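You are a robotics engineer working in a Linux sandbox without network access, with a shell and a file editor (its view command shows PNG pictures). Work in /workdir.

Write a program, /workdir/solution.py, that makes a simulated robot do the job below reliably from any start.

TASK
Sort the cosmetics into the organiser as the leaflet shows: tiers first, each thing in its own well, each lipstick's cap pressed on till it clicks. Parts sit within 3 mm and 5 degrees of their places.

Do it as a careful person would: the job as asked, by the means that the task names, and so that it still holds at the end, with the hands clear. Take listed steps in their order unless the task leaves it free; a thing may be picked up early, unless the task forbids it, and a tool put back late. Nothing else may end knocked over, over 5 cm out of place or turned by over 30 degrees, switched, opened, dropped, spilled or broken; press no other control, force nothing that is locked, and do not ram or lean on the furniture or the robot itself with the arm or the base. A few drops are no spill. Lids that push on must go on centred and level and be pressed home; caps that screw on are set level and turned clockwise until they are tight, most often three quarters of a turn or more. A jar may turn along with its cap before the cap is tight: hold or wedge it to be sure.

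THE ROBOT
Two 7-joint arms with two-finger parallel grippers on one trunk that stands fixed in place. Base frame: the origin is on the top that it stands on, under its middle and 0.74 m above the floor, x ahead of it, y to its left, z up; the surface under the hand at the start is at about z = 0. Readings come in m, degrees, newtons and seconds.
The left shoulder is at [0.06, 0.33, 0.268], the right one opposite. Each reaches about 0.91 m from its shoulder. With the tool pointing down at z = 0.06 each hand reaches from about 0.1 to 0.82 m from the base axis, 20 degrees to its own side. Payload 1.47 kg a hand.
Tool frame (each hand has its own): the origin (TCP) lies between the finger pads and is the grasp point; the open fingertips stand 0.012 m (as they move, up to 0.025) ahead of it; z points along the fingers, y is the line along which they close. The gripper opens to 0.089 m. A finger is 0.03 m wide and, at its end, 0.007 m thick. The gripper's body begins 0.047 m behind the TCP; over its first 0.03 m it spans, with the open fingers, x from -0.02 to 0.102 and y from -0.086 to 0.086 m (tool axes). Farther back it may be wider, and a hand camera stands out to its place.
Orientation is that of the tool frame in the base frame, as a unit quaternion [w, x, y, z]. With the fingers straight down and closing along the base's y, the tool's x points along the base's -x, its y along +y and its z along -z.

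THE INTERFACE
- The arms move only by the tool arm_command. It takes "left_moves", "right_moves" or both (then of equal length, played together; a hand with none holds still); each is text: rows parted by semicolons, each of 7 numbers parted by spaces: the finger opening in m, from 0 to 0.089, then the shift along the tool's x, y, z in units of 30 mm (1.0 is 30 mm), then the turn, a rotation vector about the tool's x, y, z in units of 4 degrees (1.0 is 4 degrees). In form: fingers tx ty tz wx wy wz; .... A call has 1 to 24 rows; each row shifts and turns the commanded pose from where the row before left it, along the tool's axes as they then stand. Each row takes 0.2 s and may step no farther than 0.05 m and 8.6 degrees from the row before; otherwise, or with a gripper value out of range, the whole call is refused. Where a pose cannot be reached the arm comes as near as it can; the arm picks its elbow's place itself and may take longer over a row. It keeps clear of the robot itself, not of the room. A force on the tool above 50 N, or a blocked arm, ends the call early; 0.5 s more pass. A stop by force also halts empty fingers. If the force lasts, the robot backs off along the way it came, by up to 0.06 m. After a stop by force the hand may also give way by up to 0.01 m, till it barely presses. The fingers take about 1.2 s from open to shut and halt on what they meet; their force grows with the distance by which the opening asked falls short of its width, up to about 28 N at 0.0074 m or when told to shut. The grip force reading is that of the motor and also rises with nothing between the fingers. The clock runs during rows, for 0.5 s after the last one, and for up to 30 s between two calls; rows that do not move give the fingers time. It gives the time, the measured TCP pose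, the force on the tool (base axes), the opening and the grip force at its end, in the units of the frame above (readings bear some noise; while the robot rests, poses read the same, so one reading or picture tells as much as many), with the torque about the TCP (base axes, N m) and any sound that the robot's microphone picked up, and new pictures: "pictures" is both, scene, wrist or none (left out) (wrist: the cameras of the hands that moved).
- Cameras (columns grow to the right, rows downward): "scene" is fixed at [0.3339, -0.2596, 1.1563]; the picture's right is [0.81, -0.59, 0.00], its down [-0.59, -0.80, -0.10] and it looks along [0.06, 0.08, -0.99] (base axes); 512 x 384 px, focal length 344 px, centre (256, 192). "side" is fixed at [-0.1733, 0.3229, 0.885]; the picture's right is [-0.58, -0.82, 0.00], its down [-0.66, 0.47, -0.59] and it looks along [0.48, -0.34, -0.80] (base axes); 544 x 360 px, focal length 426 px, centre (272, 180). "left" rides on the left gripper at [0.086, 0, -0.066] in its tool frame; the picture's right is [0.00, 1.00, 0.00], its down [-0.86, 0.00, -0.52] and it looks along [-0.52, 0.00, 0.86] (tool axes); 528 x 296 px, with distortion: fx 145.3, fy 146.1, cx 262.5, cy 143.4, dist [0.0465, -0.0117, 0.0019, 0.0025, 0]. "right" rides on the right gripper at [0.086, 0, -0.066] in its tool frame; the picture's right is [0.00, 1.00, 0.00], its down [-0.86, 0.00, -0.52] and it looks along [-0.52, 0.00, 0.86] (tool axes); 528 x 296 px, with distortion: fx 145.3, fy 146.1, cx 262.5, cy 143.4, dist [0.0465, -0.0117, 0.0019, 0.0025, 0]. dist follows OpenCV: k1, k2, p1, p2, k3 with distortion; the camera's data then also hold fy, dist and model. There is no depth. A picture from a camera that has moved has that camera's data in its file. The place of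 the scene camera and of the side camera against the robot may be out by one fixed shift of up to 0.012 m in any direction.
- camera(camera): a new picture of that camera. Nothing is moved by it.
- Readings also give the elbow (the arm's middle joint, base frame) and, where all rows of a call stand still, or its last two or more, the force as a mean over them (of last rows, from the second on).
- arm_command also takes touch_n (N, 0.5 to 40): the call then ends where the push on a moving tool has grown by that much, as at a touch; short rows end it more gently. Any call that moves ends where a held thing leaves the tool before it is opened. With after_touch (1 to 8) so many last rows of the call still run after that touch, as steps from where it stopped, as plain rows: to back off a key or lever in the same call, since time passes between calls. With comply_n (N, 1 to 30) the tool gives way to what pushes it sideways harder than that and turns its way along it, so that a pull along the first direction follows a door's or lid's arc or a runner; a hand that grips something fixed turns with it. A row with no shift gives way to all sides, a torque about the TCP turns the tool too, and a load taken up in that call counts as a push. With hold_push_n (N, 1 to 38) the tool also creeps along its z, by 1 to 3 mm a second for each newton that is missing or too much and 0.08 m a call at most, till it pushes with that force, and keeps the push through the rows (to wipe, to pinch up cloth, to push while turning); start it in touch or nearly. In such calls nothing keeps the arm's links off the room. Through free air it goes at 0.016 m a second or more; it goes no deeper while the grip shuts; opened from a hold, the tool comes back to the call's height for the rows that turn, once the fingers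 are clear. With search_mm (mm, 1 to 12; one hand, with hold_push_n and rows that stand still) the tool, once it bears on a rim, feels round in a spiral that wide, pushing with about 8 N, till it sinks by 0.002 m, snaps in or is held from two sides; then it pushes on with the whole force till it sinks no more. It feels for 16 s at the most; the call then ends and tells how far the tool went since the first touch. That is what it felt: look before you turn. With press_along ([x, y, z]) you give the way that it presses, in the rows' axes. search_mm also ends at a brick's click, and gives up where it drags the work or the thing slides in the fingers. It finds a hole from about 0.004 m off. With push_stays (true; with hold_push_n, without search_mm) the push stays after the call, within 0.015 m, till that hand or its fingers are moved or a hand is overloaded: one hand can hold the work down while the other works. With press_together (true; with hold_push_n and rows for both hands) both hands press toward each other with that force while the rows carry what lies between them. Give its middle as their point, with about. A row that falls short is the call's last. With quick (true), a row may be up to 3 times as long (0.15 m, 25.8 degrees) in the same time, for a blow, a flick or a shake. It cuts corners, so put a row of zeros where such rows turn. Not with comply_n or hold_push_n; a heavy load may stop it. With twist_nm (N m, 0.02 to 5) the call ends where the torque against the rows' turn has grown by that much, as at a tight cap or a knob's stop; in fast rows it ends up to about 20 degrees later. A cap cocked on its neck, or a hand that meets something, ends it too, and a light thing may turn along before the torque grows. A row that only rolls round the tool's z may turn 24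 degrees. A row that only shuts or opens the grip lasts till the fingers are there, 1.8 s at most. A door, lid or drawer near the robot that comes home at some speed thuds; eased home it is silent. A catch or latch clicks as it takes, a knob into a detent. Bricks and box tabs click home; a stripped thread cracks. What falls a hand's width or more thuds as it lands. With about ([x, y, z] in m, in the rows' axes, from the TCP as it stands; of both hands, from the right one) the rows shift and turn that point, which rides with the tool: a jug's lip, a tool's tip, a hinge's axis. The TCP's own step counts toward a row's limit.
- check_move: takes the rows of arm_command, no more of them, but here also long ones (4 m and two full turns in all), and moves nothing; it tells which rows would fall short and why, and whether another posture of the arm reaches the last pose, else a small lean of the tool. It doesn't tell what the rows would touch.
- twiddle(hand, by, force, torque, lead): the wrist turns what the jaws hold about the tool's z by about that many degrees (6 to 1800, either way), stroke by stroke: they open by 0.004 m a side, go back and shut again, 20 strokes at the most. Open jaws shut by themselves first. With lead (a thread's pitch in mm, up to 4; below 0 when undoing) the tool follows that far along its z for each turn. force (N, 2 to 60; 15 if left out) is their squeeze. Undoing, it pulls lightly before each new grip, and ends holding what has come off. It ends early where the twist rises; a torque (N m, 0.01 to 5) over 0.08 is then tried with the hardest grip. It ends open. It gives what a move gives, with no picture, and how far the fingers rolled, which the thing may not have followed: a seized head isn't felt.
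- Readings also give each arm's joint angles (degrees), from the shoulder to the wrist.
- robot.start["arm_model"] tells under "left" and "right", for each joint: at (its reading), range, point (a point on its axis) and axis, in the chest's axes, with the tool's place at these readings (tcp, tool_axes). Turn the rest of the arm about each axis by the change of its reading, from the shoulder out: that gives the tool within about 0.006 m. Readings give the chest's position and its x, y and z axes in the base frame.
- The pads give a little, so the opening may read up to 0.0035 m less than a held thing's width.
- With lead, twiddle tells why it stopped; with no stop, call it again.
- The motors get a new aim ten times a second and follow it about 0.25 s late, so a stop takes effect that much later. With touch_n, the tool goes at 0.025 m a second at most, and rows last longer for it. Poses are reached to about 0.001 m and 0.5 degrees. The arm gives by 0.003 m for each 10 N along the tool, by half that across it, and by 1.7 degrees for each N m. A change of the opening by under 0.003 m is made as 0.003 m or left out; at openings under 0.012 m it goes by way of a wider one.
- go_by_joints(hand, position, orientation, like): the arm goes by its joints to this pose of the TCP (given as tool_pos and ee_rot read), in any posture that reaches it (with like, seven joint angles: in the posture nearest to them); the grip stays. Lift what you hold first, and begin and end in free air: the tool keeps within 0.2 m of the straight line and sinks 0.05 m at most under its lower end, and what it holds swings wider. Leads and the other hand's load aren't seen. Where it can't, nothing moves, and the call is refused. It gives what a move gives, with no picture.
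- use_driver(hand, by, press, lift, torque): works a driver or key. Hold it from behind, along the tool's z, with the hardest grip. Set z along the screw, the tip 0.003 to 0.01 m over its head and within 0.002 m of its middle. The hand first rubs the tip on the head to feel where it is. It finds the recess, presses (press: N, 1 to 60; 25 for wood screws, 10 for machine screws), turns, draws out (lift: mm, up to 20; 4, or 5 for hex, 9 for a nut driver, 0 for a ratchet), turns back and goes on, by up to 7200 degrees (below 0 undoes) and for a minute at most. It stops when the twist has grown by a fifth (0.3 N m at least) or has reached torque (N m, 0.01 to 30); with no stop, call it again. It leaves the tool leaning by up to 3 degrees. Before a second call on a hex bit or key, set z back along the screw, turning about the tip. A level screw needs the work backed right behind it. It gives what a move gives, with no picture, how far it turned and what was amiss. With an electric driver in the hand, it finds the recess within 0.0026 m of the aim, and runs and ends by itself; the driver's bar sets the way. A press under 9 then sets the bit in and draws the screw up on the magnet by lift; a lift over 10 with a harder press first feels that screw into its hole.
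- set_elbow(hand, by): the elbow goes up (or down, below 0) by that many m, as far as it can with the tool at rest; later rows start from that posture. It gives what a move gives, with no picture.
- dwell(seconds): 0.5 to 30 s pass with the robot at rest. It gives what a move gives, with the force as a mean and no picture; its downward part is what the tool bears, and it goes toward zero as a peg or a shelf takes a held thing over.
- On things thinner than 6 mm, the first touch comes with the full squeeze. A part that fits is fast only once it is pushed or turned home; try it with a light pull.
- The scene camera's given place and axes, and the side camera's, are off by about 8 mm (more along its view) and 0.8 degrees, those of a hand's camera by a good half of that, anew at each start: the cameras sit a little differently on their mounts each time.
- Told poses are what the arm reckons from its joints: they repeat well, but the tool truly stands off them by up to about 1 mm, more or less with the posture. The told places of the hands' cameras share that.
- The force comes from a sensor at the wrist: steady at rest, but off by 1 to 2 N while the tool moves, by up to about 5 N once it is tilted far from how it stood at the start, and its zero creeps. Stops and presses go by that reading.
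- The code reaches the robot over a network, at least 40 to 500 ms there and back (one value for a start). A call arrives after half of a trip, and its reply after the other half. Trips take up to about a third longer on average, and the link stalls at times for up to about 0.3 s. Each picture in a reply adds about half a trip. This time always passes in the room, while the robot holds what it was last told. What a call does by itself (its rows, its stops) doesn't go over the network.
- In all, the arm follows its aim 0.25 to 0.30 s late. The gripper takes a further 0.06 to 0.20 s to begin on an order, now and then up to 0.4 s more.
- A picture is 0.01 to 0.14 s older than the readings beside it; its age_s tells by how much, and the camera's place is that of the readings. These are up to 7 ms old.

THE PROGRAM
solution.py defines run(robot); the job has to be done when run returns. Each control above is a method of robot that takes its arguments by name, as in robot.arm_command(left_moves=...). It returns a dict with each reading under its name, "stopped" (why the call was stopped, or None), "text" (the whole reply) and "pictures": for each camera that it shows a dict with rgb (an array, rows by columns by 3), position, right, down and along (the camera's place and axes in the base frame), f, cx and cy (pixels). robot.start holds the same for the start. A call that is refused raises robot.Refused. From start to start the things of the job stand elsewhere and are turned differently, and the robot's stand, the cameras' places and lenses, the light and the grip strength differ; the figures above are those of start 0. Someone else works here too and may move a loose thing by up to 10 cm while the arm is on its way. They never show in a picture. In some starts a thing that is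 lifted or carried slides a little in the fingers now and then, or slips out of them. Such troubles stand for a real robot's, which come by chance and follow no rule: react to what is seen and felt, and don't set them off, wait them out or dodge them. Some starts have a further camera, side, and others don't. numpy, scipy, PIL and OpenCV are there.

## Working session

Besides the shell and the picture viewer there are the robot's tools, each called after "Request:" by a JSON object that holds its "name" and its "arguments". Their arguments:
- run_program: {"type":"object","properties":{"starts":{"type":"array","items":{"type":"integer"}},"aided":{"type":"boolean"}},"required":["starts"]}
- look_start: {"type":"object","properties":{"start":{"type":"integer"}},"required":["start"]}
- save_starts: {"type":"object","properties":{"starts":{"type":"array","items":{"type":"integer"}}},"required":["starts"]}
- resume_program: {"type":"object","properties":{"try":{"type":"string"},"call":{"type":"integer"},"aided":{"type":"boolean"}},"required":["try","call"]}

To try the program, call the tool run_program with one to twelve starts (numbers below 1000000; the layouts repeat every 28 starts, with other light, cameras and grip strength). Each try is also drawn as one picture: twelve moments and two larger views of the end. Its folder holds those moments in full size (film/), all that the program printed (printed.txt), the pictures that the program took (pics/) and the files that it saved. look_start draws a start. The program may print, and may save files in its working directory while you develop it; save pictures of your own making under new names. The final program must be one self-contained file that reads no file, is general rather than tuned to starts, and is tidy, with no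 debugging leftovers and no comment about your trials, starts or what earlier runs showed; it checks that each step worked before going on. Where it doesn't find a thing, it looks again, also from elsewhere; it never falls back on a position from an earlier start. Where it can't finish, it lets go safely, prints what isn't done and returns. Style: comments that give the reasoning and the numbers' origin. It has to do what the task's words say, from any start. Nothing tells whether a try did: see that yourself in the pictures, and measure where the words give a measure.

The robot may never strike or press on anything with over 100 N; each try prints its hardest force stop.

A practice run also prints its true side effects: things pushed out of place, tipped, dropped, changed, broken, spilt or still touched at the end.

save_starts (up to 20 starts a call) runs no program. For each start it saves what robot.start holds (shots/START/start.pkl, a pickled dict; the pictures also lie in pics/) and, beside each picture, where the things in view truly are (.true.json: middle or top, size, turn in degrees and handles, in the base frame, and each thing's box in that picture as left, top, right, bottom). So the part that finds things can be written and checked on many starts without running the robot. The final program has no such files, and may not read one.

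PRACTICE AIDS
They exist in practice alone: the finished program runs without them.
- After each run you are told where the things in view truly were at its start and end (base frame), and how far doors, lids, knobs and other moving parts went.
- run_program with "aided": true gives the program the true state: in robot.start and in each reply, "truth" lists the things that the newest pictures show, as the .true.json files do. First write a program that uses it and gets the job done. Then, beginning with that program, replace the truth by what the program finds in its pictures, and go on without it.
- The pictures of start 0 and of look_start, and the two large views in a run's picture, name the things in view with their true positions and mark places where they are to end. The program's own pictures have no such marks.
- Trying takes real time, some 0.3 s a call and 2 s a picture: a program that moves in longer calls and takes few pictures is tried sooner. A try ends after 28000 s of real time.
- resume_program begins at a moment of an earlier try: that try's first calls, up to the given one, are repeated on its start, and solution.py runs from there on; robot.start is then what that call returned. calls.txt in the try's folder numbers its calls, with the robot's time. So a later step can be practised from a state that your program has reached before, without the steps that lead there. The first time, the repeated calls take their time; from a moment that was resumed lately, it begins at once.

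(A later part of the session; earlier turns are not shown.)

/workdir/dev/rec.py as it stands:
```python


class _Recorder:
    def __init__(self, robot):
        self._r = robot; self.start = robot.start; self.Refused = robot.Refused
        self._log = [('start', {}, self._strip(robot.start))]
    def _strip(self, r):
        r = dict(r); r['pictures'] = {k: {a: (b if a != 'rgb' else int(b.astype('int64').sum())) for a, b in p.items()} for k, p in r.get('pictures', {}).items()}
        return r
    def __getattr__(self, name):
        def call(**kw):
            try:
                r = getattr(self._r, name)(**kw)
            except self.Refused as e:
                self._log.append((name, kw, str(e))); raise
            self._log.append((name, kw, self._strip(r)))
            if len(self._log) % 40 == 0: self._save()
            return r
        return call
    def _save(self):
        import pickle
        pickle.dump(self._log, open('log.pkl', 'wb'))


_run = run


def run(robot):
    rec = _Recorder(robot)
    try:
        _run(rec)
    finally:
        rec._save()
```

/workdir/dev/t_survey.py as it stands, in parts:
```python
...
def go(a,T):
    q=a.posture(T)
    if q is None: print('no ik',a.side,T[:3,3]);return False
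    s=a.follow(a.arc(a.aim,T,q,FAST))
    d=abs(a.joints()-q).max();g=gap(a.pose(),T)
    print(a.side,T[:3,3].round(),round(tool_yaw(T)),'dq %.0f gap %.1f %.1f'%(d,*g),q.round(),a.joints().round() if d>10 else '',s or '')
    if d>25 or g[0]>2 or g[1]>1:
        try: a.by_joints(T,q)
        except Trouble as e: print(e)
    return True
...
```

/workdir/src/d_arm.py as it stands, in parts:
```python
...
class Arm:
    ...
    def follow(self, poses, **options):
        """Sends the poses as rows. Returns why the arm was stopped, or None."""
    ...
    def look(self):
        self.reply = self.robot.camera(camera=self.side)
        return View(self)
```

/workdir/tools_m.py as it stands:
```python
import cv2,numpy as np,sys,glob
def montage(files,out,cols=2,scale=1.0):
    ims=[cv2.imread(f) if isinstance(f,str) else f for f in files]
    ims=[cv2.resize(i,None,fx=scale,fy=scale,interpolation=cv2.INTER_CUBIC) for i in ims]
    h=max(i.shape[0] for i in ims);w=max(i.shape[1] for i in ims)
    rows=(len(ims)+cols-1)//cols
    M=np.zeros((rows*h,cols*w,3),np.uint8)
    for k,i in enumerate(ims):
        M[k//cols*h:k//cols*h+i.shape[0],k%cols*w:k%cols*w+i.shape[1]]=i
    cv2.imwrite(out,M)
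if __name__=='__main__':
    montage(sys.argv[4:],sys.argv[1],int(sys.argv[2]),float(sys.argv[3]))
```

Request:
{"name": "run_program", "arguments": {"starts": [0,1,2,3,4,5,6,7,8,9,14,23]}}

```text
start 0: the program crashed; ended at 20 s after 8 calls; force stops 0; side effects: none; picture: runs/011_start0/film.png
truly, at the start (base frame, m): low tier middle [0.333, -0.354, 0.013], turned 3.0 degrees; lipstick middle [0.255, 0.254, 0.038], turned -75.0 degrees; lipstick middle [0.193, 0.238, 0.038], turned -75.0 degrees; lipstick middle [0.225, 0.114, 0.038], turned -75.0 degrees; glitter pot middle [0.209, 0.176, 0.022], turned -75.0 degrees; hair wax pot middle [0.241, 0.052, 0.023], turned -75.0 degrees; middle tier middle [0.351, -0.451, 0.02], turned -12.0 degrees; cologne bottle middle [0.287, 0.13, 0.039], turned -75.0 degrees; primer bottle middle [0.271, 0.192, 0.045], turned -75.0 degrees; foundation bottle middle [0.5, 0.239, 0.047], turned -87.0 degrees; cleansing milk bottle middle [0.507, 0.111, 0.046], turned -87.0 degrees; high tier middle [0.425, -0.587, 0.028], turned 163.0 degrees; hand cream tube middle [0.568, 0.179, 0.053], turned -87.0 degrees; aloe gel bottle middle [0.571, 0.115, 0.06], turned -87.0 degrees; mascara middle [0.504, 0.175, 0.052], turned -87.0 degrees; blusher brush middle [0.51, 0.047, 0.055], turned -87.0 degrees
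truly, at the end (base frame, m): low tier middle [0.333, -0.354, 0.013], turned 3.0 degrees; lipstick middle [0.255, 0.254, 0.038], turned -75.0 degrees; lipstick middle [0.193, 0.238, 0.038], turned -75.0 degrees; lipstick middle [0.225, 0.114, 0.038], turned -75.0 degrees; glitter pot middle [0.209, 0.176, 0.022], turned -75.0 degrees; hair wax pot middle [0.241, 0.052, 0.023], turned -75.0 degrees; middle tier middle [0.351, -0.451, 0.02], turned -12.0 degrees; cologne bottle middle [0.287, 0.13, 0.039], turned -75.0 degrees; primer bottle middle [0.271, 0.192, 0.045], turned -75.0 degrees; foundation bottle middle [0.5, 0.239, 0.047], turned -87.0 degrees; cleansing milk bottle middle [0.507, 0.111, 0.046], turned -87.0 degrees; high tier middle [0.425, -0.587, 0.028], turned 163.0 degrees; hand cream tube middle [0.568, 0.179, 0.053], turned -87.0 degrees; aloe gel bottle middle [0.571, 0.115, 0.06], turned -87.0 degrees; mascara middle [0.504, 0.175, 0.052], turned -87.0 degrees; blusher brush middle [0.51, 0.047, 0.055], turned -87.0 degrees
left [130. 700. 300.] -100 dq 53 gap 0.9 0.2 [-79. -20.   0. 125.  -0.  75.   1.] [-26. -29. -43. 124. -20.  79.  19.] 
right [460. -50. 230.] 90 dq 0 gap 0.6 0.2 [ 35.   3.  -0. 113.   0.  64. 125.]  
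Traceback (most recent call last):
  File "solution.py", line 286, in run
    _run(rec)
    ~~~~^^^^^
  File "solution.py", line 248, in run
    if go(a,tool_pose((460,y,230),-90*a.outward)): a.look()
       ~~^^^^^^^^^^^^^^^^^^^^^^^^^^^^^^^^^^^^^^^^
  File "solution.py", line 233, in go
    s=a.follow(a.arc(a.aim,T,q,FAST))
               ~~~~~^^^^^^^^^^^^^^^^
  File "solution.py", line 176, in arc
    roll = (joints[6] - self.joints()[6]) * (self.axes[6] @ self.tool[:3, 2])
                        ~~~~~~~~~~~^^
  File "solution.py", line 119, in joints
    return np.array(self.reply[self.side + "_joint angles"])
                    ~~~~~~~~~~^^^^^^^^^^^^^^^^^^^^^^^^^^^^^
KeyError: 'right_joint angles'

start 1: the program crashed; ended at 16 s after 7 calls; force stops 0; side effects: none; picture: runs/011_start1/film.png
truly, at the start (base frame, m): low tier middle [0.376, -0.259, 0.013], turned 0.0 degrees; lipstick middle [0.322, 0.375, 0.038], turned -104.0 degrees; lipstick middle [0.26, 0.39, 0.038], turned -104.0 degrees; lipstick middle [0.229, 0.266, 0.038], turned -104.0 degrees; glitter pot middle [0.244, 0.328, 0.022], turned -104.0 degrees; hair wax pot middle [0.213, 0.204, 0.023], turned -104.0 degrees; middle tier middle [0.381, -0.324, 0.02], turned 1.0 degrees; cologne bottle middle [0.291, 0.25, 0.039], turned -104.0 degrees; primer bottle middle [0.307, 0.312, 0.045], turned -104.0 degrees; foundation bottle middle [0.453, 0.345, 0.047], turned -85.0 degrees; cleansing milk bottle middle [0.465, 0.218, 0.046], turned -85.0 degrees; high tier middle [0.404, -0.426, 0.028], turned 164.0 degrees; hand cream tube middle [0.523, 0.288, 0.053], turned -85.0 degrees; aloe gel bottle middle [0.529, 0.224, 0.06], turned -85.0 degrees; mascara middle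 [0.459, 0.282, 0.052], turned -85.0 degrees; blusher brush middle [0.471, 0.154, 0.055], turned -85.0 degrees
truly, at the end (base frame, m): low tier middle [0.376, -0.259, 0.013], turned 0.0 degrees; lipstick middle [0.322, 0.375, 0.038], turned -104.0 degrees; lipstick middle [0.26, 0.39, 0.038], turned -104.0 degrees; lipstick middle [0.229, 0.266, 0.038], turned -104.0 degrees; glitter pot middle [0.244, 0.328, 0.022], turned -104.0 degrees; hair wax pot middle [0.213, 0.204, 0.023], turned -104.0 degrees; middle tier middle [0.381, -0.324, 0.02], turned 1.0 degrees; cologne bottle middle [0.291, 0.25, 0.039], turned -104.0 degrees; primer bottle middle [0.307, 0.312, 0.045], turned -104.0 degrees; foundation bottle middle [0.453, 0.345, 0.047], turned -85.0 degrees; cleansing milk bottle middle [0.465, 0.218, 0.046], turned -85.0 degrees; high tier middle [0.404, -0.426, 0.028], turned 164.0 degrees; hand cream tube middle [0.523, 0.288, 0.053], turned -85.0 degrees; aloe gel bottle middle [0.529, 0.224, 0.06], turned -85.0 degrees; mascara middle [0.459, 0.282, 0.052], turned -85.0 degrees; blusher brush middle [0.471, 0.154, 0.055], turned -85.0 degrees
left [130. 700. 300.] -100 dq 43 gap 1.0 0.2 [-79. -20.  -0. 125.  -0.  75.   1.] [-36. -26. -36. 125. -15.  77.  14.] 
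right [460. -50. 230.] 90 dq 12 gap 1.2 0.2 [ 35.   3.   0. 112.   0.  64. 125.] [ 24.   4.  12. 112.  -1.  64. 126.] 
Traceback (most recent call last):
  File "solution.py", line 286, in run
    _run(rec)
    ~~~~^^^^^
  File "solution.py", line 248, in run
    if go(a,tool_pose((460,y,230),-90*a.outward)): a.look()
       ~~^^^^^^^^^^^^^^^^^^^^^^^^^^^^^^^^^^^^^^^^
  File "solution.py", line 233, in go
    s=a.follow(a.arc(a.aim,T,q,FAST))
               ~~~~~^^^^^^^^^^^^^^^^
  File "solution.py", line 176, in arc
    roll = (joints[6] - self.joints()[6]) * (self.axes[6] @ self.tool[:3, 2])
                        ~~~~~~~~~~~^^
  File "solution.py", line 119, in joints
    return np.array(self.reply[self.side + "_joint angles"])
                    ~~~~~~~~~~^^^^^^^^^^^^^^^^^^^^^^^^^^^^^
KeyError: 'right_joint angles'

start 2: the program crashed; ended at 26 s after 9 calls; force stops 0; side effects: none; picture: runs/011_start2/film.png
truly, at the start (base frame, m): low tier middle [0.367, -0.459, 0.013], turned -5.0 degrees; lipstick middle [0.22, 0.172, 0.038], turned -66.0 degrees; lipstick middle [0.162, 0.146, 0.038], turned -66.0 degrees; lipstick middle [0.215, 0.029, 0.038], turned -66.0 degrees; glitter pot middle [0.189, 0.087, 0.022], turned -66.0 degrees; hair wax pot middle [0.242, -0.029, 0.023], turned -66.0 degrees; middle tier middle [0.374, -0.577, 0.02], turned 13.0 degrees; cologne bottle middle [0.273, 0.056, 0.039], turned -66.0 degrees; primer bottle middle [0.247, 0.114, 0.045], turned -66.0 degrees; foundation bottle middle [0.489, 0.142, 0.047], turned -70.0 degrees; cleansing milk bottle middle [0.532, 0.022, 0.046], turned -70.0 degrees; high tier middle [0.286, -0.729, 0.028], turned -17.0 degrees; hand cream tube middle [0.571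, 0.104, 0.053], turned -70.0 degrees; aloe gel bottle middle [0.593, 0.044, 0.06], turned -70.0 degrees; mascara middle [0.511, 0.082, 0.052], turned -70.0 degrees; blusher brush middle [0.554, -0.038, 0.055], turned -70.0 degrees
truly, at the end (base frame, m): low tier middle [0.367, -0.459, 0.013], turned -5.0 degrees; lipstick middle [0.22, 0.172, 0.038], turned -66.0 degrees; lipstick middle [0.162, 0.146, 0.038], turned -66.0 degrees; lipstick middle [0.215, 0.029, 0.038], turned -66.0 degrees; glitter pot middle [0.189, 0.087, 0.022], turned -66.0 degrees; hair wax pot middle [0.242, -0.029, 0.023], turned -66.0 degrees; middle tier middle [0.374, -0.577, 0.02], turned 13.0 degrees; cologne bottle middle [0.273, 0.056, 0.039], turned -66.0 degrees; primer bottle middle [0.247, 0.114, 0.045], turned -66.0 degrees; foundation bottle middle [0.489, 0.142, 0.047], turned -70.0 degrees; cleansing milk bottle middle [0.532, 0.022, 0.046], turned -70.0 degrees; high tier middle [0.286, -0.729, 0.028], turned -17.0 degrees; hand cream tube middle [0.571, 0.104, 0.053], turned -70.0 degrees; aloe gel bottle middle [0.593, 0.044, 0.06], turned -70.0 degrees; mascara middle [0.511, 0.082, 0.052], turned -70.0 degrees; blusher brush middle [0.554, -0.038, 0.055], turned -70.0 degrees
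left [130. 700. 300.] -100 dq 38 gap 0.7 0.2 [-79. -20.   0. 125.   0.  75.   1.] [-41. -24. -32. 125. -13.  77.  12.] 
right [460. -50. 230.] 90 dq 117 gap 0.5 0.3 [ 35.   3.  -0. 112.  -0.  64. 125.] [ 152.   -8. -114.  112.   -8.   64.  132.] 
Traceback (most recent call last):
  File "solution.py", line 286, in run
    _run(rec)
    ~~~~^^^^^
  File "solution.py", line 248, in run
    if go(a,tool_pose((460,y,230),-90*a.outward)): a.look()
       ~~^^^^^^^^^^^^^^^^^^^^^^^^^^^^^^^^^^^^^^^^
  File "solution.py", line 233, in go
    s=a.follow(a.arc(a.aim,T,q,FAST))
               ~~~~~^^^^^^^^^^^^^^^^
  File "solution.py", line 176, in arc
    roll = (joints[6] - self.joints()[6]) * (self.axes[6] @ self.tool[:3, 2])
                        ~~~~~~~~~~~^^
  File "solution.py", line 119, in joints
    return np.array(self.reply[self.side + "_joint angles"])
                    ~~~~~~~~~~^^^^^^^^^^^^^^^^^^^^^^^^^^^^^
KeyError: 'right_joint angles'

start 3: the program crashed; ended at 21 s after 8 calls; force stops 0; side effects: none; picture: runs/011_start3/film.png
truly, at the start (base frame, m): low tier middle [0.385, -0.366, 0.013], turned 6.0 degrees; lipstick middle [0.233, 0.249, 0.038], turned -78.0 degrees; lipstick middle [0.17, 0.236, 0.038], turned -78.0 degrees; lipstick middle [0.197, 0.111, 0.038], turned -78.0 degrees; glitter pot middle [0.183, 0.173, 0.022], turned -78.0 degrees; hair wax pot middle [0.21, 0.048, 0.023], turned -78.0 degrees; middle tier middle [0.302, -0.449, 0.02], turned 3.0 degrees; cologne bottle middle [0.259, 0.124, 0.039], turned -78.0 degrees; primer bottle middle [0.246, 0.186, 0.045], turned -78.0 degrees; foundation bottle middle [0.454, 0.294, 0.047], turned -90.0 degrees; cleansing milk bottle middle [0.454, 0.166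, 0.046], turned -90.0 degrees; high tier middle [0.418, -0.566, 0.028], turned -158.0 degrees; hand cream tube middle [0.518, 0.23, 0.053], turned -90.0 degrees; aloe gel bottle middle [0.518, 0.166, 0.06], turned -90.0 degrees; mascara middle [0.454, 0.23, 0.052], turned -90.0 degrees; blusher brush middle [0.454, 0.102, 0.055], turned -90.0 degrees
truly, at the end (base frame, m): low tier middle [0.385, -0.366, 0.013], turned 6.0 degrees; lipstick middle [0.233, 0.249, 0.038], turned -78.0 degrees; lipstick middle [0.17, 0.236, 0.038], turned -78.0 degrees; lipstick middle [0.197, 0.111, 0.038], turned -78.0 degrees; glitter pot middle [0.183, 0.173, 0.022], turned -78.0 degrees; hair wax pot middle [0.21, 0.048, 0.023], turned -78.0 degrees; middle tier middle [0.302, -0.449, 0.02], turned 3.0 degrees; cologne bottle middle [0.259, 0.124, 0.039], turned -78.0 degrees; primer bottle middle [0.246, 0.186, 0.045], turned -78.0 degrees; foundation bottle middle [0.454, 0.294, 0.047], turned -90.0 degrees; cleansing milk bottle middle [0.454, 0.166, 0.046], turned -90.0 degrees; high tier middle [0.418, -0.566, 0.028], turned -158.0 degrees; hand cream tube middle [0.518, 0.23, 0.053], turned -90.0 degrees; aloe gel bottle middle [0.518, 0.166, 0.06], turned -90.0 degrees; mascara middle [0.454, 0.23, 0.052], turned -90.0 degrees; blusher brush middle [0.454, 0.102, 0.055], turned -90.0 degrees
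left [130. 700. 300.] -100 dq 47 gap 1.7 0.2 [-79. -20.   0. 125.   0.  75.   1.] [-32. -27. -38. 125. -17.  77.  16.] 
right [460. -50. 230.] 90 dq 3 gap 1.0 0.2 [ 35.   4.  -0. 112.   0.  64. 125.]  
Traceback (most recent call last):
  File "solution.py", line 286, in run
    _run(rec)
    ~~~~^^^^^
  File "solution.py", line 248, in run
    if go(a,tool_pose((460,y,230),-90*a.outward)): a.look()
       ~~^^^^^^^^^^^^^^^^^^^^^^^^^^^^^^^^^^^^^^^^
  File "solution.py", line 233, in go
    s=a.follow(a.arc(a.aim,T,q,FAST))
               ~~~~~^^^^^^^^^^^^^^^^
  File "solution.py", line 176, in arc
    roll = (joints[6] - self.joints()[6]) * (self.axes[6] @ self.tool[:3, 2])
                        ~~~~~~~~~~~^^
  File "solution.py", line 119, in joints
    return np.array(self.reply[self.side + "_joint angles"])
                    ~~~~~~~~~~^^^^^^^^^^^^^^^^^^^^^^^^^^^^^
KeyError: 'right_joint angles'

start 4: the program crashed; ended at 19 s after 8 calls; force stops 0; side effects: none; picture: runs/011_start4/film.png
truly, at the start (base frame, m): low tier middle [0.413, -0.478, 0.013], turned -2.0 degrees; lipstick middle [0.271, 0.142, 0.038], turned -107.0 degrees; lipstick middle [0.21, 0.161, 0.038], turned -107.0 degrees; lipstick middle [0.173, 0.039, 0.038], turned -107.0 degrees; glitter pot middle [0.191, 0.1, 0.022], turned -107.0 degrees; hair wax pot middle [0.154, -0.023, 0.023], turned -107.0 degrees; middle tier middle [0.412, -0.569, 0.02], turned 12.0 degrees; cologne bottle middle [0.234, 0.02, 0.039], turned -107.0 degrees; primer bottle middle [0.253, 0.081, 0.045], turned -107.0 degrees; foundation bottle middle [0.459, 0.142, 0.047], turned -76.0 degrees; cleansing milk bottle middle [0.491, 0.018, 0.046], turned -76.0 degrees; high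 tier middle [0.328, -0.685, 0.028], turned -177.0 degrees; hand cream tube middle [0.537, 0.096, 0.053], turned -76.0 degrees; aloe gel bottle middle [0.553, 0.034, 0.06], turned -76.0 degrees; mascara middle [0.475, 0.08, 0.052], turned -76.0 degrees; blusher brush middle [0.507, -0.044, 0.055], turned -76.0 degrees
truly, at the end (base frame, m): low tier middle [0.413, -0.478, 0.013], turned -2.0 degrees; lipstick middle [0.271, 0.142, 0.038], turned -107.0 degrees; lipstick middle [0.21, 0.161, 0.038], turned -107.0 degrees; lipstick middle [0.173, 0.039, 0.038], turned -107.0 degrees; glitter pot middle [0.191, 0.1, 0.022], turned -107.0 degrees; hair wax pot middle [0.154, -0.023, 0.023], turned -107.0 degrees; middle tier middle [0.412, -0.569, 0.02], turned 12.0 degrees; cologne bottle middle [0.234, 0.02, 0.039], turned -107.0 degrees; primer bottle middle [0.253, 0.081, 0.045], turned -107.0 degrees; foundation bottle middle [0.459, 0.142, 0.047], turned -76.0 degrees; cleansing milk bottle middle [0.491, 0.018, 0.046], turned -76.0 degrees; high tier middle [0.328, -0.685, 0.028], turned -177.0 degrees; hand cream tube middle [0.537, 0.096, 0.053], turned -76.0 degrees; aloe gel bottle middle [0.553, 0.034, 0.06], turned -76.0 degrees; mascara middle [0.475, 0.08, 0.052], turned -76.0 degrees; blusher brush middle [0.507, -0.044, 0.055], turned -76.0 degrees
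left [130. 700. 300.] -100 dq 36 gap 0.8 0.4 [-79. -20.   0. 125.  -0.  75.   1.] [-43. -24. -31. 125. -12.  76.  12.] 
right [460. -50. 230.] 90 dq 75 gap 0.5 0.3 [ 35.   4.  -0. 112.   0.  64. 125.] [-36.  12.  75. 112. -13.  65. 135.] 
Traceback (most recent call last):
  File "solution.py", line 286, in run
    _run(rec)
    ~~~~^^^^^
  File "solution.py", line 248, in run
    if go(a,tool_pose((460,y,230),-90*a.outward)): a.look()
       ~~^^^^^^^^^^^^^^^^^^^^^^^^^^^^^^^^^^^^^^^^
  File "solution.py", line 233, in go
    s=a.follow(a.arc(a.aim,T,q,FAST))
               ~~~~~^^^^^^^^^^^^^^^^
  File "solution.py", line 176, in arc
    roll = (joints[6] - self.joints()[6]) * (self.axes[6] @ self.tool[:3, 2])
                        ~~~~~~~~~~~^^
  File "solution.py", line 119, in joints
    return np.array(self.reply[self.side + "_joint angles"])
                    ~~~~~~~~~~^^^^^^^^^^^^^^^^^^^^^^^^^^^^^
KeyError: 'right_joint angles'

start 5: the program crashed; ended at 17 s after 7 calls; force stops 0; side effects: none; picture: runs/011_start5/film.png
truly, at the start (base frame, m): low tier middle [0.37, -0.202, 0.013], turned 0.0 degrees; lipstick middle [0.352, 0.411, 0.038], turned -97.0 degrees; lipstick middle [0.289, 0.419, 0.038], turned -97.0 degrees; lipstick middle [0.272, 0.292, 0.038], turned -97.0 degrees; glitter pot middle [0.281, 0.356, 0.022], turned -97.0 degrees; hair wax pot middle [0.264, 0.229, 0.023], turned -97.0 degrees; middle tier middle [0.399, -0.275, 0.02], turned -5.0 degrees; cologne bottle middle [0.336, 0.284, 0.039], turned -97.0 degrees; primer bottle middle [0.344, 0.347, 0.045], turned -97.0 degrees; foundation bottle middle [0.489, 0.392, 0.047], turned -88.0 degrees; cleansing milk bottle middle [0.494, 0.264, 0.046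], turned -88.0 degrees; high tier middle [0.47, -0.412, 0.028], turned 171.0 degrees; hand cream tube middle [0.555, 0.331, 0.053], turned -88.0 degrees; aloe gel bottle middle [0.557, 0.267, 0.06], turned -88.0 degrees; mascara middle [0.491, 0.328, 0.052], turned -88.0 degrees; blusher brush middle [0.496, 0.2, 0.055], turned -88.0 degrees
truly, at the end (base frame, m): low tier middle [0.37, -0.202, 0.013], turned 0.0 degrees; lipstick middle [0.352, 0.411, 0.038], turned -97.0 degrees; lipstick middle [0.289, 0.419, 0.038], turned -97.0 degrees; lipstick middle [0.272, 0.292, 0.038], turned -97.0 degrees; glitter pot middle [0.281, 0.356, 0.022], turned -97.0 degrees; hair wax pot middle [0.264, 0.229, 0.023], turned -97.0 degrees; middle tier middle [0.399, -0.275, 0.02], turned -5.0 degrees; cologne bottle middle [0.336, 0.284, 0.039], turned -97.0 degrees; primer bottle middle [0.344, 0.347, 0.045], turned -97.0 degrees; foundation bottle middle [0.489, 0.392, 0.047], turned -88.0 degrees; cleansing milk bottle middle [0.494, 0.264, 0.046], turned -88.0 degrees; high tier middle [0.47, -0.412, 0.028], turned 171.0 degrees; hand cream tube middle [0.555, 0.331, 0.053], turned -88.0 degrees; aloe gel bottle middle [0.557, 0.267, 0.06], turned -88.0 degrees; mascara middle [0.491, 0.328, 0.052], turned -88.0 degrees; blusher brush middle [0.496, 0.2, 0.055], turned -88.0 degrees
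left [130. 700. 300.] -100 dq 46 gap 0.1 0.3 [-79. -20.   0. 125.  -0.  75.   1.] [-34. -26. -38. 124. -16.  77.  15.] 
right [460. -50. 230.] 90 dq 6 gap 1.0 0.5 [ 35.   4.  -0. 112.  -0.  64. 125.]  
Traceback (most recent call last):
  File "solution.py", line 286, in run
    _run(rec)
    ~~~~^^^^^
  File "solution.py", line 248, in run
    if go(a,tool_pose((460,y,230),-90*a.outward)): a.look()
       ~~^^^^^^^^^^^^^^^^^^^^^^^^^^^^^^^^^^^^^^^^
  File "solution.py", line 233, in go
    s=a.follow(a.arc(a.aim,T,q,FAST))
               ~~~~~^^^^^^^^^^^^^^^^
  File "solution.py", line 176, in arc
    roll = (joints[6] - self.joints()[6]) * (self.axes[6] @ self.tool[:3, 2])
                        ~~~~~~~~~~~^^
  File "solution.py", line 119, in joints
    return np.array(self.reply[self.side + "_joint angles"])
                    ~~~~~~~~~~^^^^^^^^^^^^^^^^^^^^^^^^^^^^^
KeyError: 'right_joint angles'

start 6: the program crashed; ended at 21 s after 8 calls; force stops 0; side effects: none; picture: runs/011_start6/film.png
truly, at the start (base frame, m): low tier middle [0.361, -0.363, 0.013], turned 7.0 degrees; lipstick middle [0.329, 0.28, 0.038], turned -88.0 degrees; lipstick middle [0.265, 0.278, 0.038], turned -88.0 degrees; lipstick middle [0.269, 0.15, 0.038], turned -88.0 degrees; glitter pot middle [0.267, 0.214, 0.022], turned -88.0 degrees; hair wax pot middle [0.272, 0.086, 0.023], turned -88.0 degrees; middle tier middle [0.246, -0.452, 0.02], turned 2.0 degrees; cologne bottle middle [0.333, 0.152, 0.039], turned -88.0 degrees; primer bottle middle [0.331, 0.216, 0.045], turned -88.0 degrees; foundation bottle middle [0.505, 0.248, 0.047], turned -76.0 degrees; cleansing milk bottle middle [0.536, 0.124, 0.046], turned -76.0 degrees; high tier middle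 [0.348, -0.586, 0.028], turned 154.0 degrees; hand cream tube middle [0.583, 0.201, 0.053], turned -76.0 degrees; aloe gel bottle middle [0.598, 0.139, 0.06], turned -76.0 degrees; mascara middle [0.521, 0.186, 0.052], turned -76.0 degrees; blusher brush middle [0.551, 0.061, 0.055], turned -76.0 degrees
truly, at the end (base frame, m): low tier middle [0.361, -0.363, 0.013], turned 7.0 degrees; lipstick middle [0.329, 0.28, 0.038], turned -88.0 degrees; lipstick middle [0.265, 0.278, 0.038], turned -88.0 degrees; lipstick middle [0.269, 0.15, 0.038], turned -88.0 degrees; glitter pot middle [0.267, 0.214, 0.022], turned -88.0 degrees; hair wax pot middle [0.272, 0.086, 0.023], turned -88.0 degrees; middle tier middle [0.246, -0.452, 0.02], turned 2.0 degrees; cologne bottle middle [0.333, 0.152, 0.039], turned -88.0 degrees; primer bottle middle [0.331, 0.216, 0.045], turned -88.0 degrees; foundation bottle middle [0.505, 0.248, 0.047], turned -76.0 degrees; cleansing milk bottle middle [0.536, 0.124, 0.046], turned -76.0 degrees; high tier middle [0.348, -0.586, 0.028], turned 154.0 degrees; hand cream tube middle [0.583, 0.201, 0.053], turned -76.0 degrees; aloe gel bottle middle [0.598, 0.139, 0.06], turned -76.0 degrees; mascara middle [0.521, 0.186, 0.052], turned -76.0 degrees; blusher brush middle [0.551, 0.061, 0.055], turned -76.0 degrees
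left [130. 700. 300.] -100 dq 37 gap 0.8 0.3 [-79. -20.   0. 125.   0.  75.   1.] [-42. -24. -31. 125. -12.  76.  12.] 
right [460. -50. 230.] 90 dq 5 gap 0.4 0.2 [ 35.   4.  -0. 112.   0.  64. 125.]  
Traceback (most recent call last):
  File "solution.py", line 286, in run
    _run(rec)
    ~~~~^^^^^
  File "solution.py", line 248, in run
    if go(a,tool_pose((460,y,230),-90*a.outward)): a.look()
       ~~^^^^^^^^^^^^^^^^^^^^^^^^^^^^^^^^^^^^^^^^
  File "solution.py", line 233, in go
    s=a.follow(a.arc(a.aim,T,q,FAST))
               ~~~~~^^^^^^^^^^^^^^^^
  File "solution.py", line 176, in arc
    roll = (joints[6] - self.joints()[6]) * (self.axes[6] @ self.tool[:3, 2])
                        ~~~~~~~~~~~^^
  File "solution.py", line 119, in joints
    return np.array(self.reply[self.side + "_joint angles"])
                    ~~~~~~~~~~^^^^^^^^^^^^^^^^^^^^^^^^^^^^^
KeyError: 'right_joint angles'

start 7: the program crashed; ended at 17 s after 7 calls; force stops 0; side effects: none; picture: runs/011_start7/film.png
truly, at the start (base frame, m): low tier middle [0.265, -0.197, 0.013], turned 2.0 degrees; lipstick middle [0.287, 0.427, 0.038], turned -86.0 degrees; lipstick middle [0.224, 0.422, 0.038], turned -86.0 degrees; lipstick middle [0.233, 0.294, 0.038], turned -86.0 degrees; glitter pot middle [0.228, 0.358, 0.022], turned -86.0 degrees; hair wax pot middle [0.238, 0.231, 0.023], turned -86.0 degrees; middle tier middle [0.304, -0.322, 0.02], turned 5.0 degrees; cologne bottle middle [0.297, 0.299, 0.039], turned -86.0 degrees; primer bottle middle [0.292, 0.363, 0.045], turned -86.0 degrees; foundation bottle middle [0.497, 0.424, 0.047], turned -85.0 degrees; cleansing milk bottle middle [0.509, 0.296, 0.046], turned -85.0 degrees; high tier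 middle [0.432, -0.418, 0.028], turned -3.0 degrees; hand cream tube middle [0.567, 0.366, 0.053], turned -85.0 degrees; aloe gel bottle middle [0.573, 0.302, 0.06], turned -85.0 degrees; mascara middle [0.503, 0.36, 0.052], turned -85.0 degrees; blusher brush middle [0.515, 0.233, 0.055], turned -85.0 degrees
truly, at the end (base frame, m): low tier middle [0.265, -0.197, 0.013], turned 2.0 degrees; lipstick middle [0.287, 0.427, 0.038], turned -86.0 degrees; lipstick middle [0.224, 0.422, 0.038], turned -86.0 degrees; lipstick middle [0.233, 0.294, 0.038], turned -86.0 degrees; glitter pot middle [0.228, 0.358, 0.022], turned -86.0 degrees; hair wax pot middle [0.238, 0.231, 0.023], turned -86.0 degrees; middle tier middle [0.304, -0.322, 0.02], turned 5.0 degrees; cologne bottle middle [0.297, 0.299, 0.039], turned -86.0 degrees; primer bottle middle [0.292, 0.363, 0.045], turned -86.0 degrees; foundation bottle middle [0.497, 0.424, 0.047], turned -85.0 degrees; cleansing milk bottle middle [0.509, 0.296, 0.046], turned -85.0 degrees; high tier middle [0.432, -0.418, 0.028], turned -3.0 degrees; hand cream tube middle [0.567, 0.366, 0.053], turned -85.0 degrees; aloe gel bottle middle [0.573, 0.302, 0.06], turned -85.0 degrees; mascara middle [0.503, 0.36, 0.052], turned -85.0 degrees; blusher brush middle [0.515, 0.233, 0.055], turned -85.0 degrees
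left [130. 700. 300.] -100 dq 33 gap 0.4 0.2 [-79. -20.  -0. 125.  -0.  75.   1.] [-47. -23. -27. 125. -10.  76.  10.] 
right [460. -50. 230.] 90 dq 14 gap 1.7 0.4 [ 35.   3.   0. 112.  -0.  64. 125.] [ 49.   3. -14. 113.   1.  64. 125.] 
Traceback (most recent call last):
  File "solution.py", line 286, in run
    _run(rec)
    ~~~~^^^^^
  File "solution.py", line 248, in run
    if go(a,tool_pose((460,y,230),-90*a.outward)): a.look()
       ~~^^^^^^^^^^^^^^^^^^^^^^^^^^^^^^^^^^^^^^^^
  File "solution.py", line 233, in go
    s=a.follow(a.arc(a.aim,T,q,FAST))
               ~~~~~^^^^^^^^^^^^^^^^
  File "solution.py", line 176, in arc
    roll = (joints[6] - self.joints()[6]) * (self.axes[6] @ self.tool[:3, 2])
                        ~~~~~~~~~~~^^
  File "solution.py", line 119, in joints
    return np.array(self.reply[self.side + "_joint angles"])
                    ~~~~~~~~~~^^^^^^^^^^^^^^^^^^^^^^^^^^^^^
KeyError: 'right_joint angles'

start 8: the program crashed; ended at 21 s after 8 calls; force stops 0; side effects: none; picture: runs/011_start8/film.png
truly, at the start (base frame, m): low tier middle [0.27, -0.352, 0.013], turned 0.0 degrees; lipstick middle [0.229, 0.252, 0.038], turned -86.0 degrees; lipstick middle [0.165, 0.247, 0.038], turned -86.0 degrees; lipstick middle [0.175, 0.12, 0.038], turned -86.0 degrees; glitter pot middle [0.17, 0.183, 0.022], turned -86.0 degrees; hair wax pot middle [0.179, 0.056, 0.023], turned -86.0 degrees; middle tier middle [0.292, -0.434, 0.02], turned 10.0 degrees; cologne bottle middle [0.238, 0.124, 0.039], turned -86.0 degrees; primer bottle middle [0.234, 0.188, 0.045], turned -86.0 degrees; foundation bottle middle [0.366, 0.283, 0.047], turned -91.0 degrees; cleansing milk bottle middle [0.363, 0.155, 0.046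], turned -91.0 degrees; high tier middle [0.338, -0.566, 0.028], turned -155.0 degrees; hand cream tube middle [0.429, 0.218, 0.053], turned -91.0 degrees; aloe gel bottle middle [0.427, 0.154, 0.06], turned -91.0 degrees; mascara middle [0.365, 0.219, 0.052], turned -91.0 degrees; blusher brush middle [0.362, 0.091, 0.055], turned -91.0 degrees
truly, at the end (base frame, m): low tier middle [0.27, -0.352, 0.013], turned 0.0 degrees; lipstick middle [0.229, 0.252, 0.038], turned -86.0 degrees; lipstick middle [0.165, 0.247, 0.038], turned -86.0 degrees; lipstick middle [0.175, 0.12, 0.038], turned -86.0 degrees; glitter pot middle [0.17, 0.183, 0.022], turned -86.0 degrees; hair wax pot middle [0.179, 0.056, 0.023], turned -86.0 degrees; middle tier middle [0.292, -0.434, 0.02], turned 10.0 degrees; cologne bottle middle [0.238, 0.124, 0.039], turned -86.0 degrees; primer bottle middle [0.234, 0.188, 0.045], turned -86.0 degrees; foundation bottle middle [0.366, 0.283, 0.047], turned -91.0 degrees; cleansing milk bottle middle [0.363, 0.155, 0.046], turned -91.0 degrees; high tier middle [0.338, -0.566, 0.028], turned -155.0 degrees; hand cream tube middle [0.429, 0.218, 0.053], turned -91.0 degrees; aloe gel bottle middle [0.427, 0.154, 0.06], turned -91.0 degrees; mascara middle [0.365, 0.219, 0.052], turned -91.0 degrees; blusher brush middle [0.362, 0.091, 0.055], turned -91.0 degrees
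left [130. 700. 300.] -100 dq 59 gap 1.0 0.4 [-79. -20.   0. 125.  -0.  75.   1.] [-20. -32. -47. 124. -23.  80.  22.] 
right [460. -50. 230.] 90 dq 5 gap 0.6 0.3 [ 35.   4.  -0. 112.  -0.  64. 125.]  
Traceback (most recent call last):
  File "solution.py", line 286, in run
    _run(rec)
    ~~~~^^^^^
  File "solution.py", line 248, in run
    if go(a,tool_pose((460,y,230),-90*a.outward)): a.look()
       ~~^^^^^^^^^^^^^^^^^^^^^^^^^^^^^^^^^^^^^^^^
  File "solution.py", line 233, in go
    s=a.follow(a.arc(a.aim,T,q,FAST))
               ~~~~~^^^^^^^^^^^^^^^^
  File "solution.py", line 176, in arc
    roll = (joints[6] - self.joints()[6]) * (self.axes[6] @ self.tool[:3, 2])
                        ~~~~~~~~~~~^^
  File "solution.py", line 119, in joints
    return np.array(self.reply[self.side + "_joint angles"])
                    ~~~~~~~~~~^^^^^^^^^^^^^^^^^^^^^^^^^^^^^
KeyError: 'right_joint angles'

start 9: the program crashed; ended at 22 s after 8 calls; force stops 0; side effects: none; picture: runs/011_start9/film.png
truly, at the start (base frame, m): low tier middle [0.374, -0.263, 0.013], turned 6.0 degrees; lipstick middle [0.296, 0.34, 0.038], turned -96.0 degrees; lipstick middle [0.233, 0.347, 0.038], turned -96.0 degrees; lipstick middle [0.219, 0.219, 0.038], turned -96.0 degrees; glitter pot middle [0.226, 0.283, 0.022], turned -96.0 degrees; hair wax pot middle [0.212, 0.156, 0.023], turned -96.0 degrees; middle tier middle [0.364, -0.342, 0.02], turned 1.0 degrees; cologne bottle middle [0.283, 0.212, 0.039], turned -96.0 degrees; primer bottle middle [0.29, 0.276, 0.045], turned -96.0 degrees; foundation bottle middle [0.501, 0.388, 0.047], turned -96.0 degrees; cleansing milk bottle middle [0.488, 0.261, 0.046], turned -96.0 degrees; high tier middle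 [0.404, -0.44, 0.028], turned -165.0 degrees; hand cream tube middle [0.558, 0.318, 0.053], turned -96.0 degrees; aloe gel bottle middle [0.551, 0.254, 0.06], turned -96.0 degrees; mascara middle [0.494, 0.324, 0.052], turned -96.0 degrees; blusher brush middle [0.481, 0.197, 0.055], turned -96.0 degrees
truly, at the end (base frame, m): low tier middle [0.374, -0.263, 0.013], turned 6.0 degrees; lipstick middle [0.296, 0.34, 0.038], turned -96.0 degrees; lipstick middle [0.233, 0.347, 0.038], turned -96.0 degrees; lipstick middle [0.219, 0.219, 0.038], turned -96.0 degrees; glitter pot middle [0.226, 0.283, 0.022], turned -96.0 degrees; hair wax pot middle [0.212, 0.156, 0.023], turned -96.0 degrees; middle tier middle [0.364, -0.342, 0.02], turned 1.0 degrees; cologne bottle middle [0.283, 0.212, 0.039], turned -96.0 degrees; primer bottle middle [0.29, 0.276, 0.045], turned -96.0 degrees; foundation bottle middle [0.501, 0.388, 0.047], turned -96.0 degrees; cleansing milk bottle middle [0.488, 0.261, 0.046], turned -96.0 degrees; high tier middle [0.404, -0.44, 0.028], turned -165.0 degrees; hand cream tube middle [0.558, 0.318, 0.053], turned -96.0 degrees; aloe gel bottle middle [0.551, 0.254, 0.06], turned -96.0 degrees; mascara middle [0.494, 0.324, 0.052], turned -96.0 degrees; blusher brush middle [0.481, 0.197, 0.055], turned -96.0 degrees
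left [130. 700. 300.] -100 dq 55 gap 2.0 0.5 [-79. -20.   0. 125.  -0.  75.   1.] [-24. -30. -44. 124. -21.  79.  20.] 
right [460. -50. 230.] 90 dq 6 gap 0.5 0.4 [ 35.   4.  -0. 112.   0.  64. 125.]  
Traceback (most recent call last):
  File "solution.py", line 286, in run
    _run(rec)
    ~~~~^^^^^
  File "solution.py", line 248, in run
    if go(a,tool_pose((460,y,230),-90*a.outward)): a.look()
       ~~^^^^^^^^^^^^^^^^^^^^^^^^^^^^^^^^^^^^^^^^
  File "solution.py", line 233, in go
    s=a.follow(a.arc(a.aim,T,q,FAST))
               ~~~~~^^^^^^^^^^^^^^^^
  File "solution.py", line 176, in arc
    roll = (joints[6] - self.joints()[6]) * (self.axes[6] @ self.tool[:3, 2])
                        ~~~~~~~~~~~^^
  File "solution.py", line 119, in joints
    return np.array(self.reply[self.side + "_joint angles"])
                    ~~~~~~~~~~^^^^^^^^^^^^^^^^^^^^^^^^^^^^^
KeyError: 'right_joint angles'

start 14: the program crashed; ended at 15 s after 6 calls; force stops 0; side effects: none; picture: runs/011_start14/film.png
truly, at the start (base frame, m): low tier middle [0.27, -0.148, 0.013], turned -5.0 degrees; lipstick middle [0.317, 0.483, 0.038], turned -99.0 degrees; lipstick middle [0.253, 0.493, 0.038], turned -99.0 degrees; lipstick middle [0.234, 0.366, 0.038], turned -99.0 degrees; glitter pot middle [0.244, 0.43, 0.022], turned -99.0 degrees; hair wax pot middle [0.225, 0.303, 0.023], turned -99.0 degrees; middle tier middle [0.19, -0.222, 0.02], turned 0.0 degrees; cologne bottle middle [0.298, 0.357, 0.039], turned -99.0 degrees; primer bottle middle [0.307, 0.42, 0.045], turned -99.0 degrees; foundation bottle middle [0.428, 0.449, 0.047], turned -84.0 degrees; cleansing milk bottle middle [0.441, 0.321, 0.046], turned -84.0 degrees; high tier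 middle [0.407, -0.354, 0.028], turned 8.0 degrees; hand cream tube middle [0.498, 0.392, 0.053], turned -84.0 degrees; aloe gel bottle middle [0.505, 0.328, 0.06], turned -84.0 degrees; mascara middle [0.434, 0.385, 0.052], turned -84.0 degrees; blusher brush middle [0.448, 0.258, 0.055], turned -84.0 degrees
truly, at the end (base frame, m): low tier middle [0.27, -0.148, 0.013], turned -5.0 degrees; lipstick middle [0.317, 0.483, 0.038], turned -99.0 degrees; lipstick middle [0.253, 0.493, 0.038], turned -99.0 degrees; lipstick middle [0.234, 0.366, 0.038], turned -99.0 degrees; glitter pot middle [0.244, 0.43, 0.022], turned -99.0 degrees; hair wax pot middle [0.225, 0.303, 0.023], turned -99.0 degrees; middle tier middle [0.19, -0.222, 0.02], turned 0.0 degrees; cologne bottle middle [0.298, 0.357, 0.039], turned -99.0 degrees; primer bottle middle [0.307, 0.42, 0.045], turned -99.0 degrees; foundation bottle middle [0.428, 0.449, 0.047], turned -84.0 degrees; cleansing milk bottle middle [0.441, 0.321, 0.046], turned -84.0 degrees; high tier middle [0.407, -0.354, 0.028], turned 8.0 degrees; hand cream tube middle [0.498, 0.392, 0.053], turned -84.0 degrees; aloe gel bottle middle [0.505, 0.328, 0.06], turned -84.0 degrees; mascara middle [0.434, 0.385, 0.052], turned -84.0 degrees; blusher brush middle [0.448, 0.258, 0.055], turned -84.0 degrees
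left [130. 700. 300.] -100 dq 22 gap 0.5 0.2 [-79. -20.   0. 125.  -0.  75.   1.] [-57. -21. -19. 125.  -7.  75.   7.] 
right [460. -50. 230.] 90 dq 8 gap 0.8 0.5 [ 35.   4.   0. 112.  -0.  64. 125.]  
Traceback (most recent call last):
  File "solution.py", line 286, in run
    _run(rec)
    ~~~~^^^^^
  File "solution.py", line 248, in run
    if go(a,tool_pose((460,y,230),-90*a.outward)): a.look()
       ~~^^^^^^^^^^^^^^^^^^^^^^^^^^^^^^^^^^^^^^^^
  File "solution.py", line 233, in go
    s=a.follow(a.arc(a.aim,T,q,FAST))
               ~~~~~^^^^^^^^^^^^^^^^
  File "solution.py", line 176, in arc
    roll = (joints[6] - self.joints()[6]) * (self.axes[6] @ self.tool[:3, 2])
                        ~~~~~~~~~~~^^
  File "solution.py", line 119, in joints
    return np.array(self.reply[self.side + "_joint angles"])
                    ~~~~~~~~~~^^^^^^^^^^^^^^^^^^^^^^^^^^^^^
KeyError: 'right_joint angles'

start 23: the program crashed; ended at 18 s after 8 calls; force stops 0; side effects: none; picture: runs/011_start23/film.png
truly, at the start (base frame, m): low tier middle [0.407, -0.54, 0.013], turned 1.0 degrees; lipstick middle [0.259, 0.04, 0.038], turned -115.0 degrees; lipstick middle [0.201, 0.067, 0.038], turned -115.0 degrees; lipstick middle [0.147, -0.049, 0.038], turned -115.0 degrees; glitter pot middle [0.174, 0.009, 0.022], turned -115.0 degrees; hair wax pot middle [0.12, -0.107, 0.023], turned -115.0 degrees; middle tier middle [0.355, -0.635, 0.02], turned 5.0 degrees; cologne bottle middle [0.205, -0.076, 0.039], turned -115.0 degrees; primer bottle middle [0.232, -0.018, 0.045], turned -115.0 degrees; foundation bottle middle [0.514, 0.083, 0.047], turned -106.0 degrees; cleansing milk bottle middle [0.479, -0.04, 0.046], turned -106.0 degrees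; high tier middle [0.336, -0.72, 0.028], turned -2.0 degrees; hand cream tube middle [0.558, 0.004, 0.053], turned -106.0 degrees; aloe gel bottle middle [0.541, -0.057, 0.06], turned -106.0 degrees; mascara middle [0.497, 0.022, 0.052], turned -106.0 degrees; blusher brush middle [0.462, -0.101, 0.055], turned -106.0 degrees
truly, at the end (base frame, m): low tier middle [0.407, -0.54, 0.013], turned 1.0 degrees; lipstick middle [0.259, 0.04, 0.038], turned -115.0 degrees; lipstick middle [0.201, 0.067, 0.038], turned -115.0 degrees; lipstick middle [0.147, -0.049, 0.038], turned -115.0 degrees; glitter pot middle [0.174, 0.009, 0.022], turned -115.0 degrees; hair wax pot middle [0.12, -0.107, 0.023], turned -115.0 degrees; middle tier middle [0.355, -0.635, 0.02], turned 5.0 degrees; cologne bottle middle [0.205, -0.076, 0.039], turned -115.0 degrees; primer bottle middle [0.232, -0.018, 0.045], turned -115.0 degrees; foundation bottle middle [0.514, 0.083, 0.047], turned -106.0 degrees; cleansing milk bottle middle [0.479, -0.04, 0.046], turned -106.0 degrees; high tier middle [0.336, -0.72, 0.028], turned -2.0 degrees; hand cream tube middle [0.558, 0.004, 0.053], turned -106.0 degrees; aloe gel bottle middle [0.541, -0.057, 0.06], turned -106.0 degrees; mascara middle [0.497, 0.022, 0.052], turned -106.0 degrees; blusher brush middle [0.462, -0.101, 0.055], turned -106.0 degrees
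left [130. 700. 300.] -100 dq 47 gap 1.3 0.4 [-79. -20.  -0. 125.   0.  75.   1.] [-32. -27. -38. 125. -17.  77.  16.] 
right [460. -50. 230.] 90 dq 53 gap 0.3 0.2 [ 35.   3.  -0. 113.   0.  64. 125.] [-16.   6.  53. 112.  -5.  64. 129.] 
Traceback (most recent call last):
  File "solution.py", line 286, in run
    _run(rec)
    ~~~~^^^^^
  File "solution.py", line 248, in run
    if go(a,tool_pose((460,y,230),-90*a.outward)): a.look()
       ~~^^^^^^^^^^^^^^^^^^^^^^^^^^^^^^^^^^^^^^^^
  File "solution.py", line 233, in go
    s=a.follow(a.arc(a.aim,T,q,FAST))
               ~~~~~^^^^^^^^^^^^^^^^
  File "solution.py", line 176, in arc
    roll = (joints[6] - self.joints()[6]) * (self.axes[6] @ self.tool[:3, 2])
                        ~~~~~~~~~~~^^
  File "solution.py", line 119, in joints
    return np.array(self.reply[self.side + "_joint angles"])
                    ~~~~~~~~~~^^^^^^^^^^^^^^^^^^^^^^^^^^^^^
KeyError: 'right_joint angles'
```

```bash
cd /workdir; python3 - <<'E'
s=open('src/d_arm.py').read()
s=s.replace('''        self.reply = self.robot.camera(camera=self.side)
''','''        self.follow([self.aim], pictures="wrist")
''')
open('src/d_arm.py','w').write(s)
s=open('dev/t_survey.py').read()
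s=s.replace("    print(a.side,T[:3,3].round()","    if s or g[0]>2.5: print(a.side,T[:3,3].round()").replace("d>25 or","d>50 or")
open('dev/t_survey.py','w').write(s)
E
cat src/a_geometry.py src/d_arm.py dev/t_survey.py dev/rec.py > solution.py; rm -rf runs/011_*
```

```text
(no output)
```

Request:
{"name": "run_program", "arguments": {"starts": [0]}}

```text
start 0: the program ran to its end; ended at 127 s after 60 calls; force stops 0; side effects: none; picture: runs/012_start0/film.png
truly, at the start (base frame, m): low tier middle [0.333, -0.354, 0.013], turned 3.0 degrees; lipstick middle [0.255, 0.254, 0.038], turned -75.0 degrees; lipstick middle [0.193, 0.238, 0.038], turned -75.0 degrees; lipstick middle [0.225, 0.114, 0.038], turned -75.0 degrees; glitter pot middle [0.209, 0.176, 0.022], turned -75.0 degrees; hair wax pot middle [0.241, 0.052, 0.023], turned -75.0 degrees; middle tier middle [0.351, -0.451, 0.02], turned -12.0 degrees; cologne bottle middle [0.287, 0.13, 0.039], turned -75.0 degrees; primer bottle middle [0.271, 0.192, 0.045], turned -75.0 degrees; foundation bottle middle [0.5, 0.239, 0.047], turned -87.0 degrees; cleansing milk bottle middle [0.507, 0.111, 0.046], turned -87.0 degrees; high tier middle [0.425, -0.587, 0.028], turned 163.0 degrees; hand cream tube middle [0.568, 0.179, 0.053], turned -87.0 degrees; aloe gel bottle middle [0.571, 0.115, 0.06], turned -87.0 degrees; mascara middle [0.504, 0.175, 0.052], turned -87.0 degrees; blusher brush middle [0.51, 0.047, 0.055], turned -87.0 degrees
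truly, at the end (base frame, m): low tier middle [0.333, -0.354, 0.013], turned 3.0 degrees; lipstick middle [0.255, 0.254, 0.038], turned -75.0 degrees; lipstick middle [0.193, 0.238, 0.038], turned -75.0 degrees; lipstick middle [0.225, 0.114, 0.038], turned -75.0 degrees; glitter pot middle [0.209, 0.176, 0.022], turned -75.0 degrees; hair wax pot middle [0.241, 0.052, 0.023], turned -75.0 degrees; middle tier middle [0.351, -0.451, 0.02], turned -12.0 degrees; cologne bottle middle [0.287, 0.13, 0.039], turned -75.0 degrees; primer bottle middle [0.271, 0.192, 0.045], turned -75.0 degrees; foundation bottle middle [0.5, 0.239, 0.047], turned -87.0 degrees; cleansing milk bottle middle [0.507, 0.111, 0.046], turned -87.0 degrees; high tier middle [0.425, -0.587, 0.028], turned 163.0 degrees; hand cream tube middle [0.568, 0.179, 0.053], turned -87.0 degrees; aloe gel bottle middle [0.571, 0.115, 0.06], turned -87.0 degrees; mascara middle [0.504, 0.175, 0.052], turned -87.0 degrees; blusher brush middle [0.51, 0.047, 0.055], turned -87.0 degrees
```

```bash
cd /workdir; ls runs/012_start0/pics/*.png | wc -l; python3 tools_m.py tmp/a.png 4 0.95 $(ls runs/012_start0/pics/*.png | grep -v -E '000_|scene')
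```

```text
26
```

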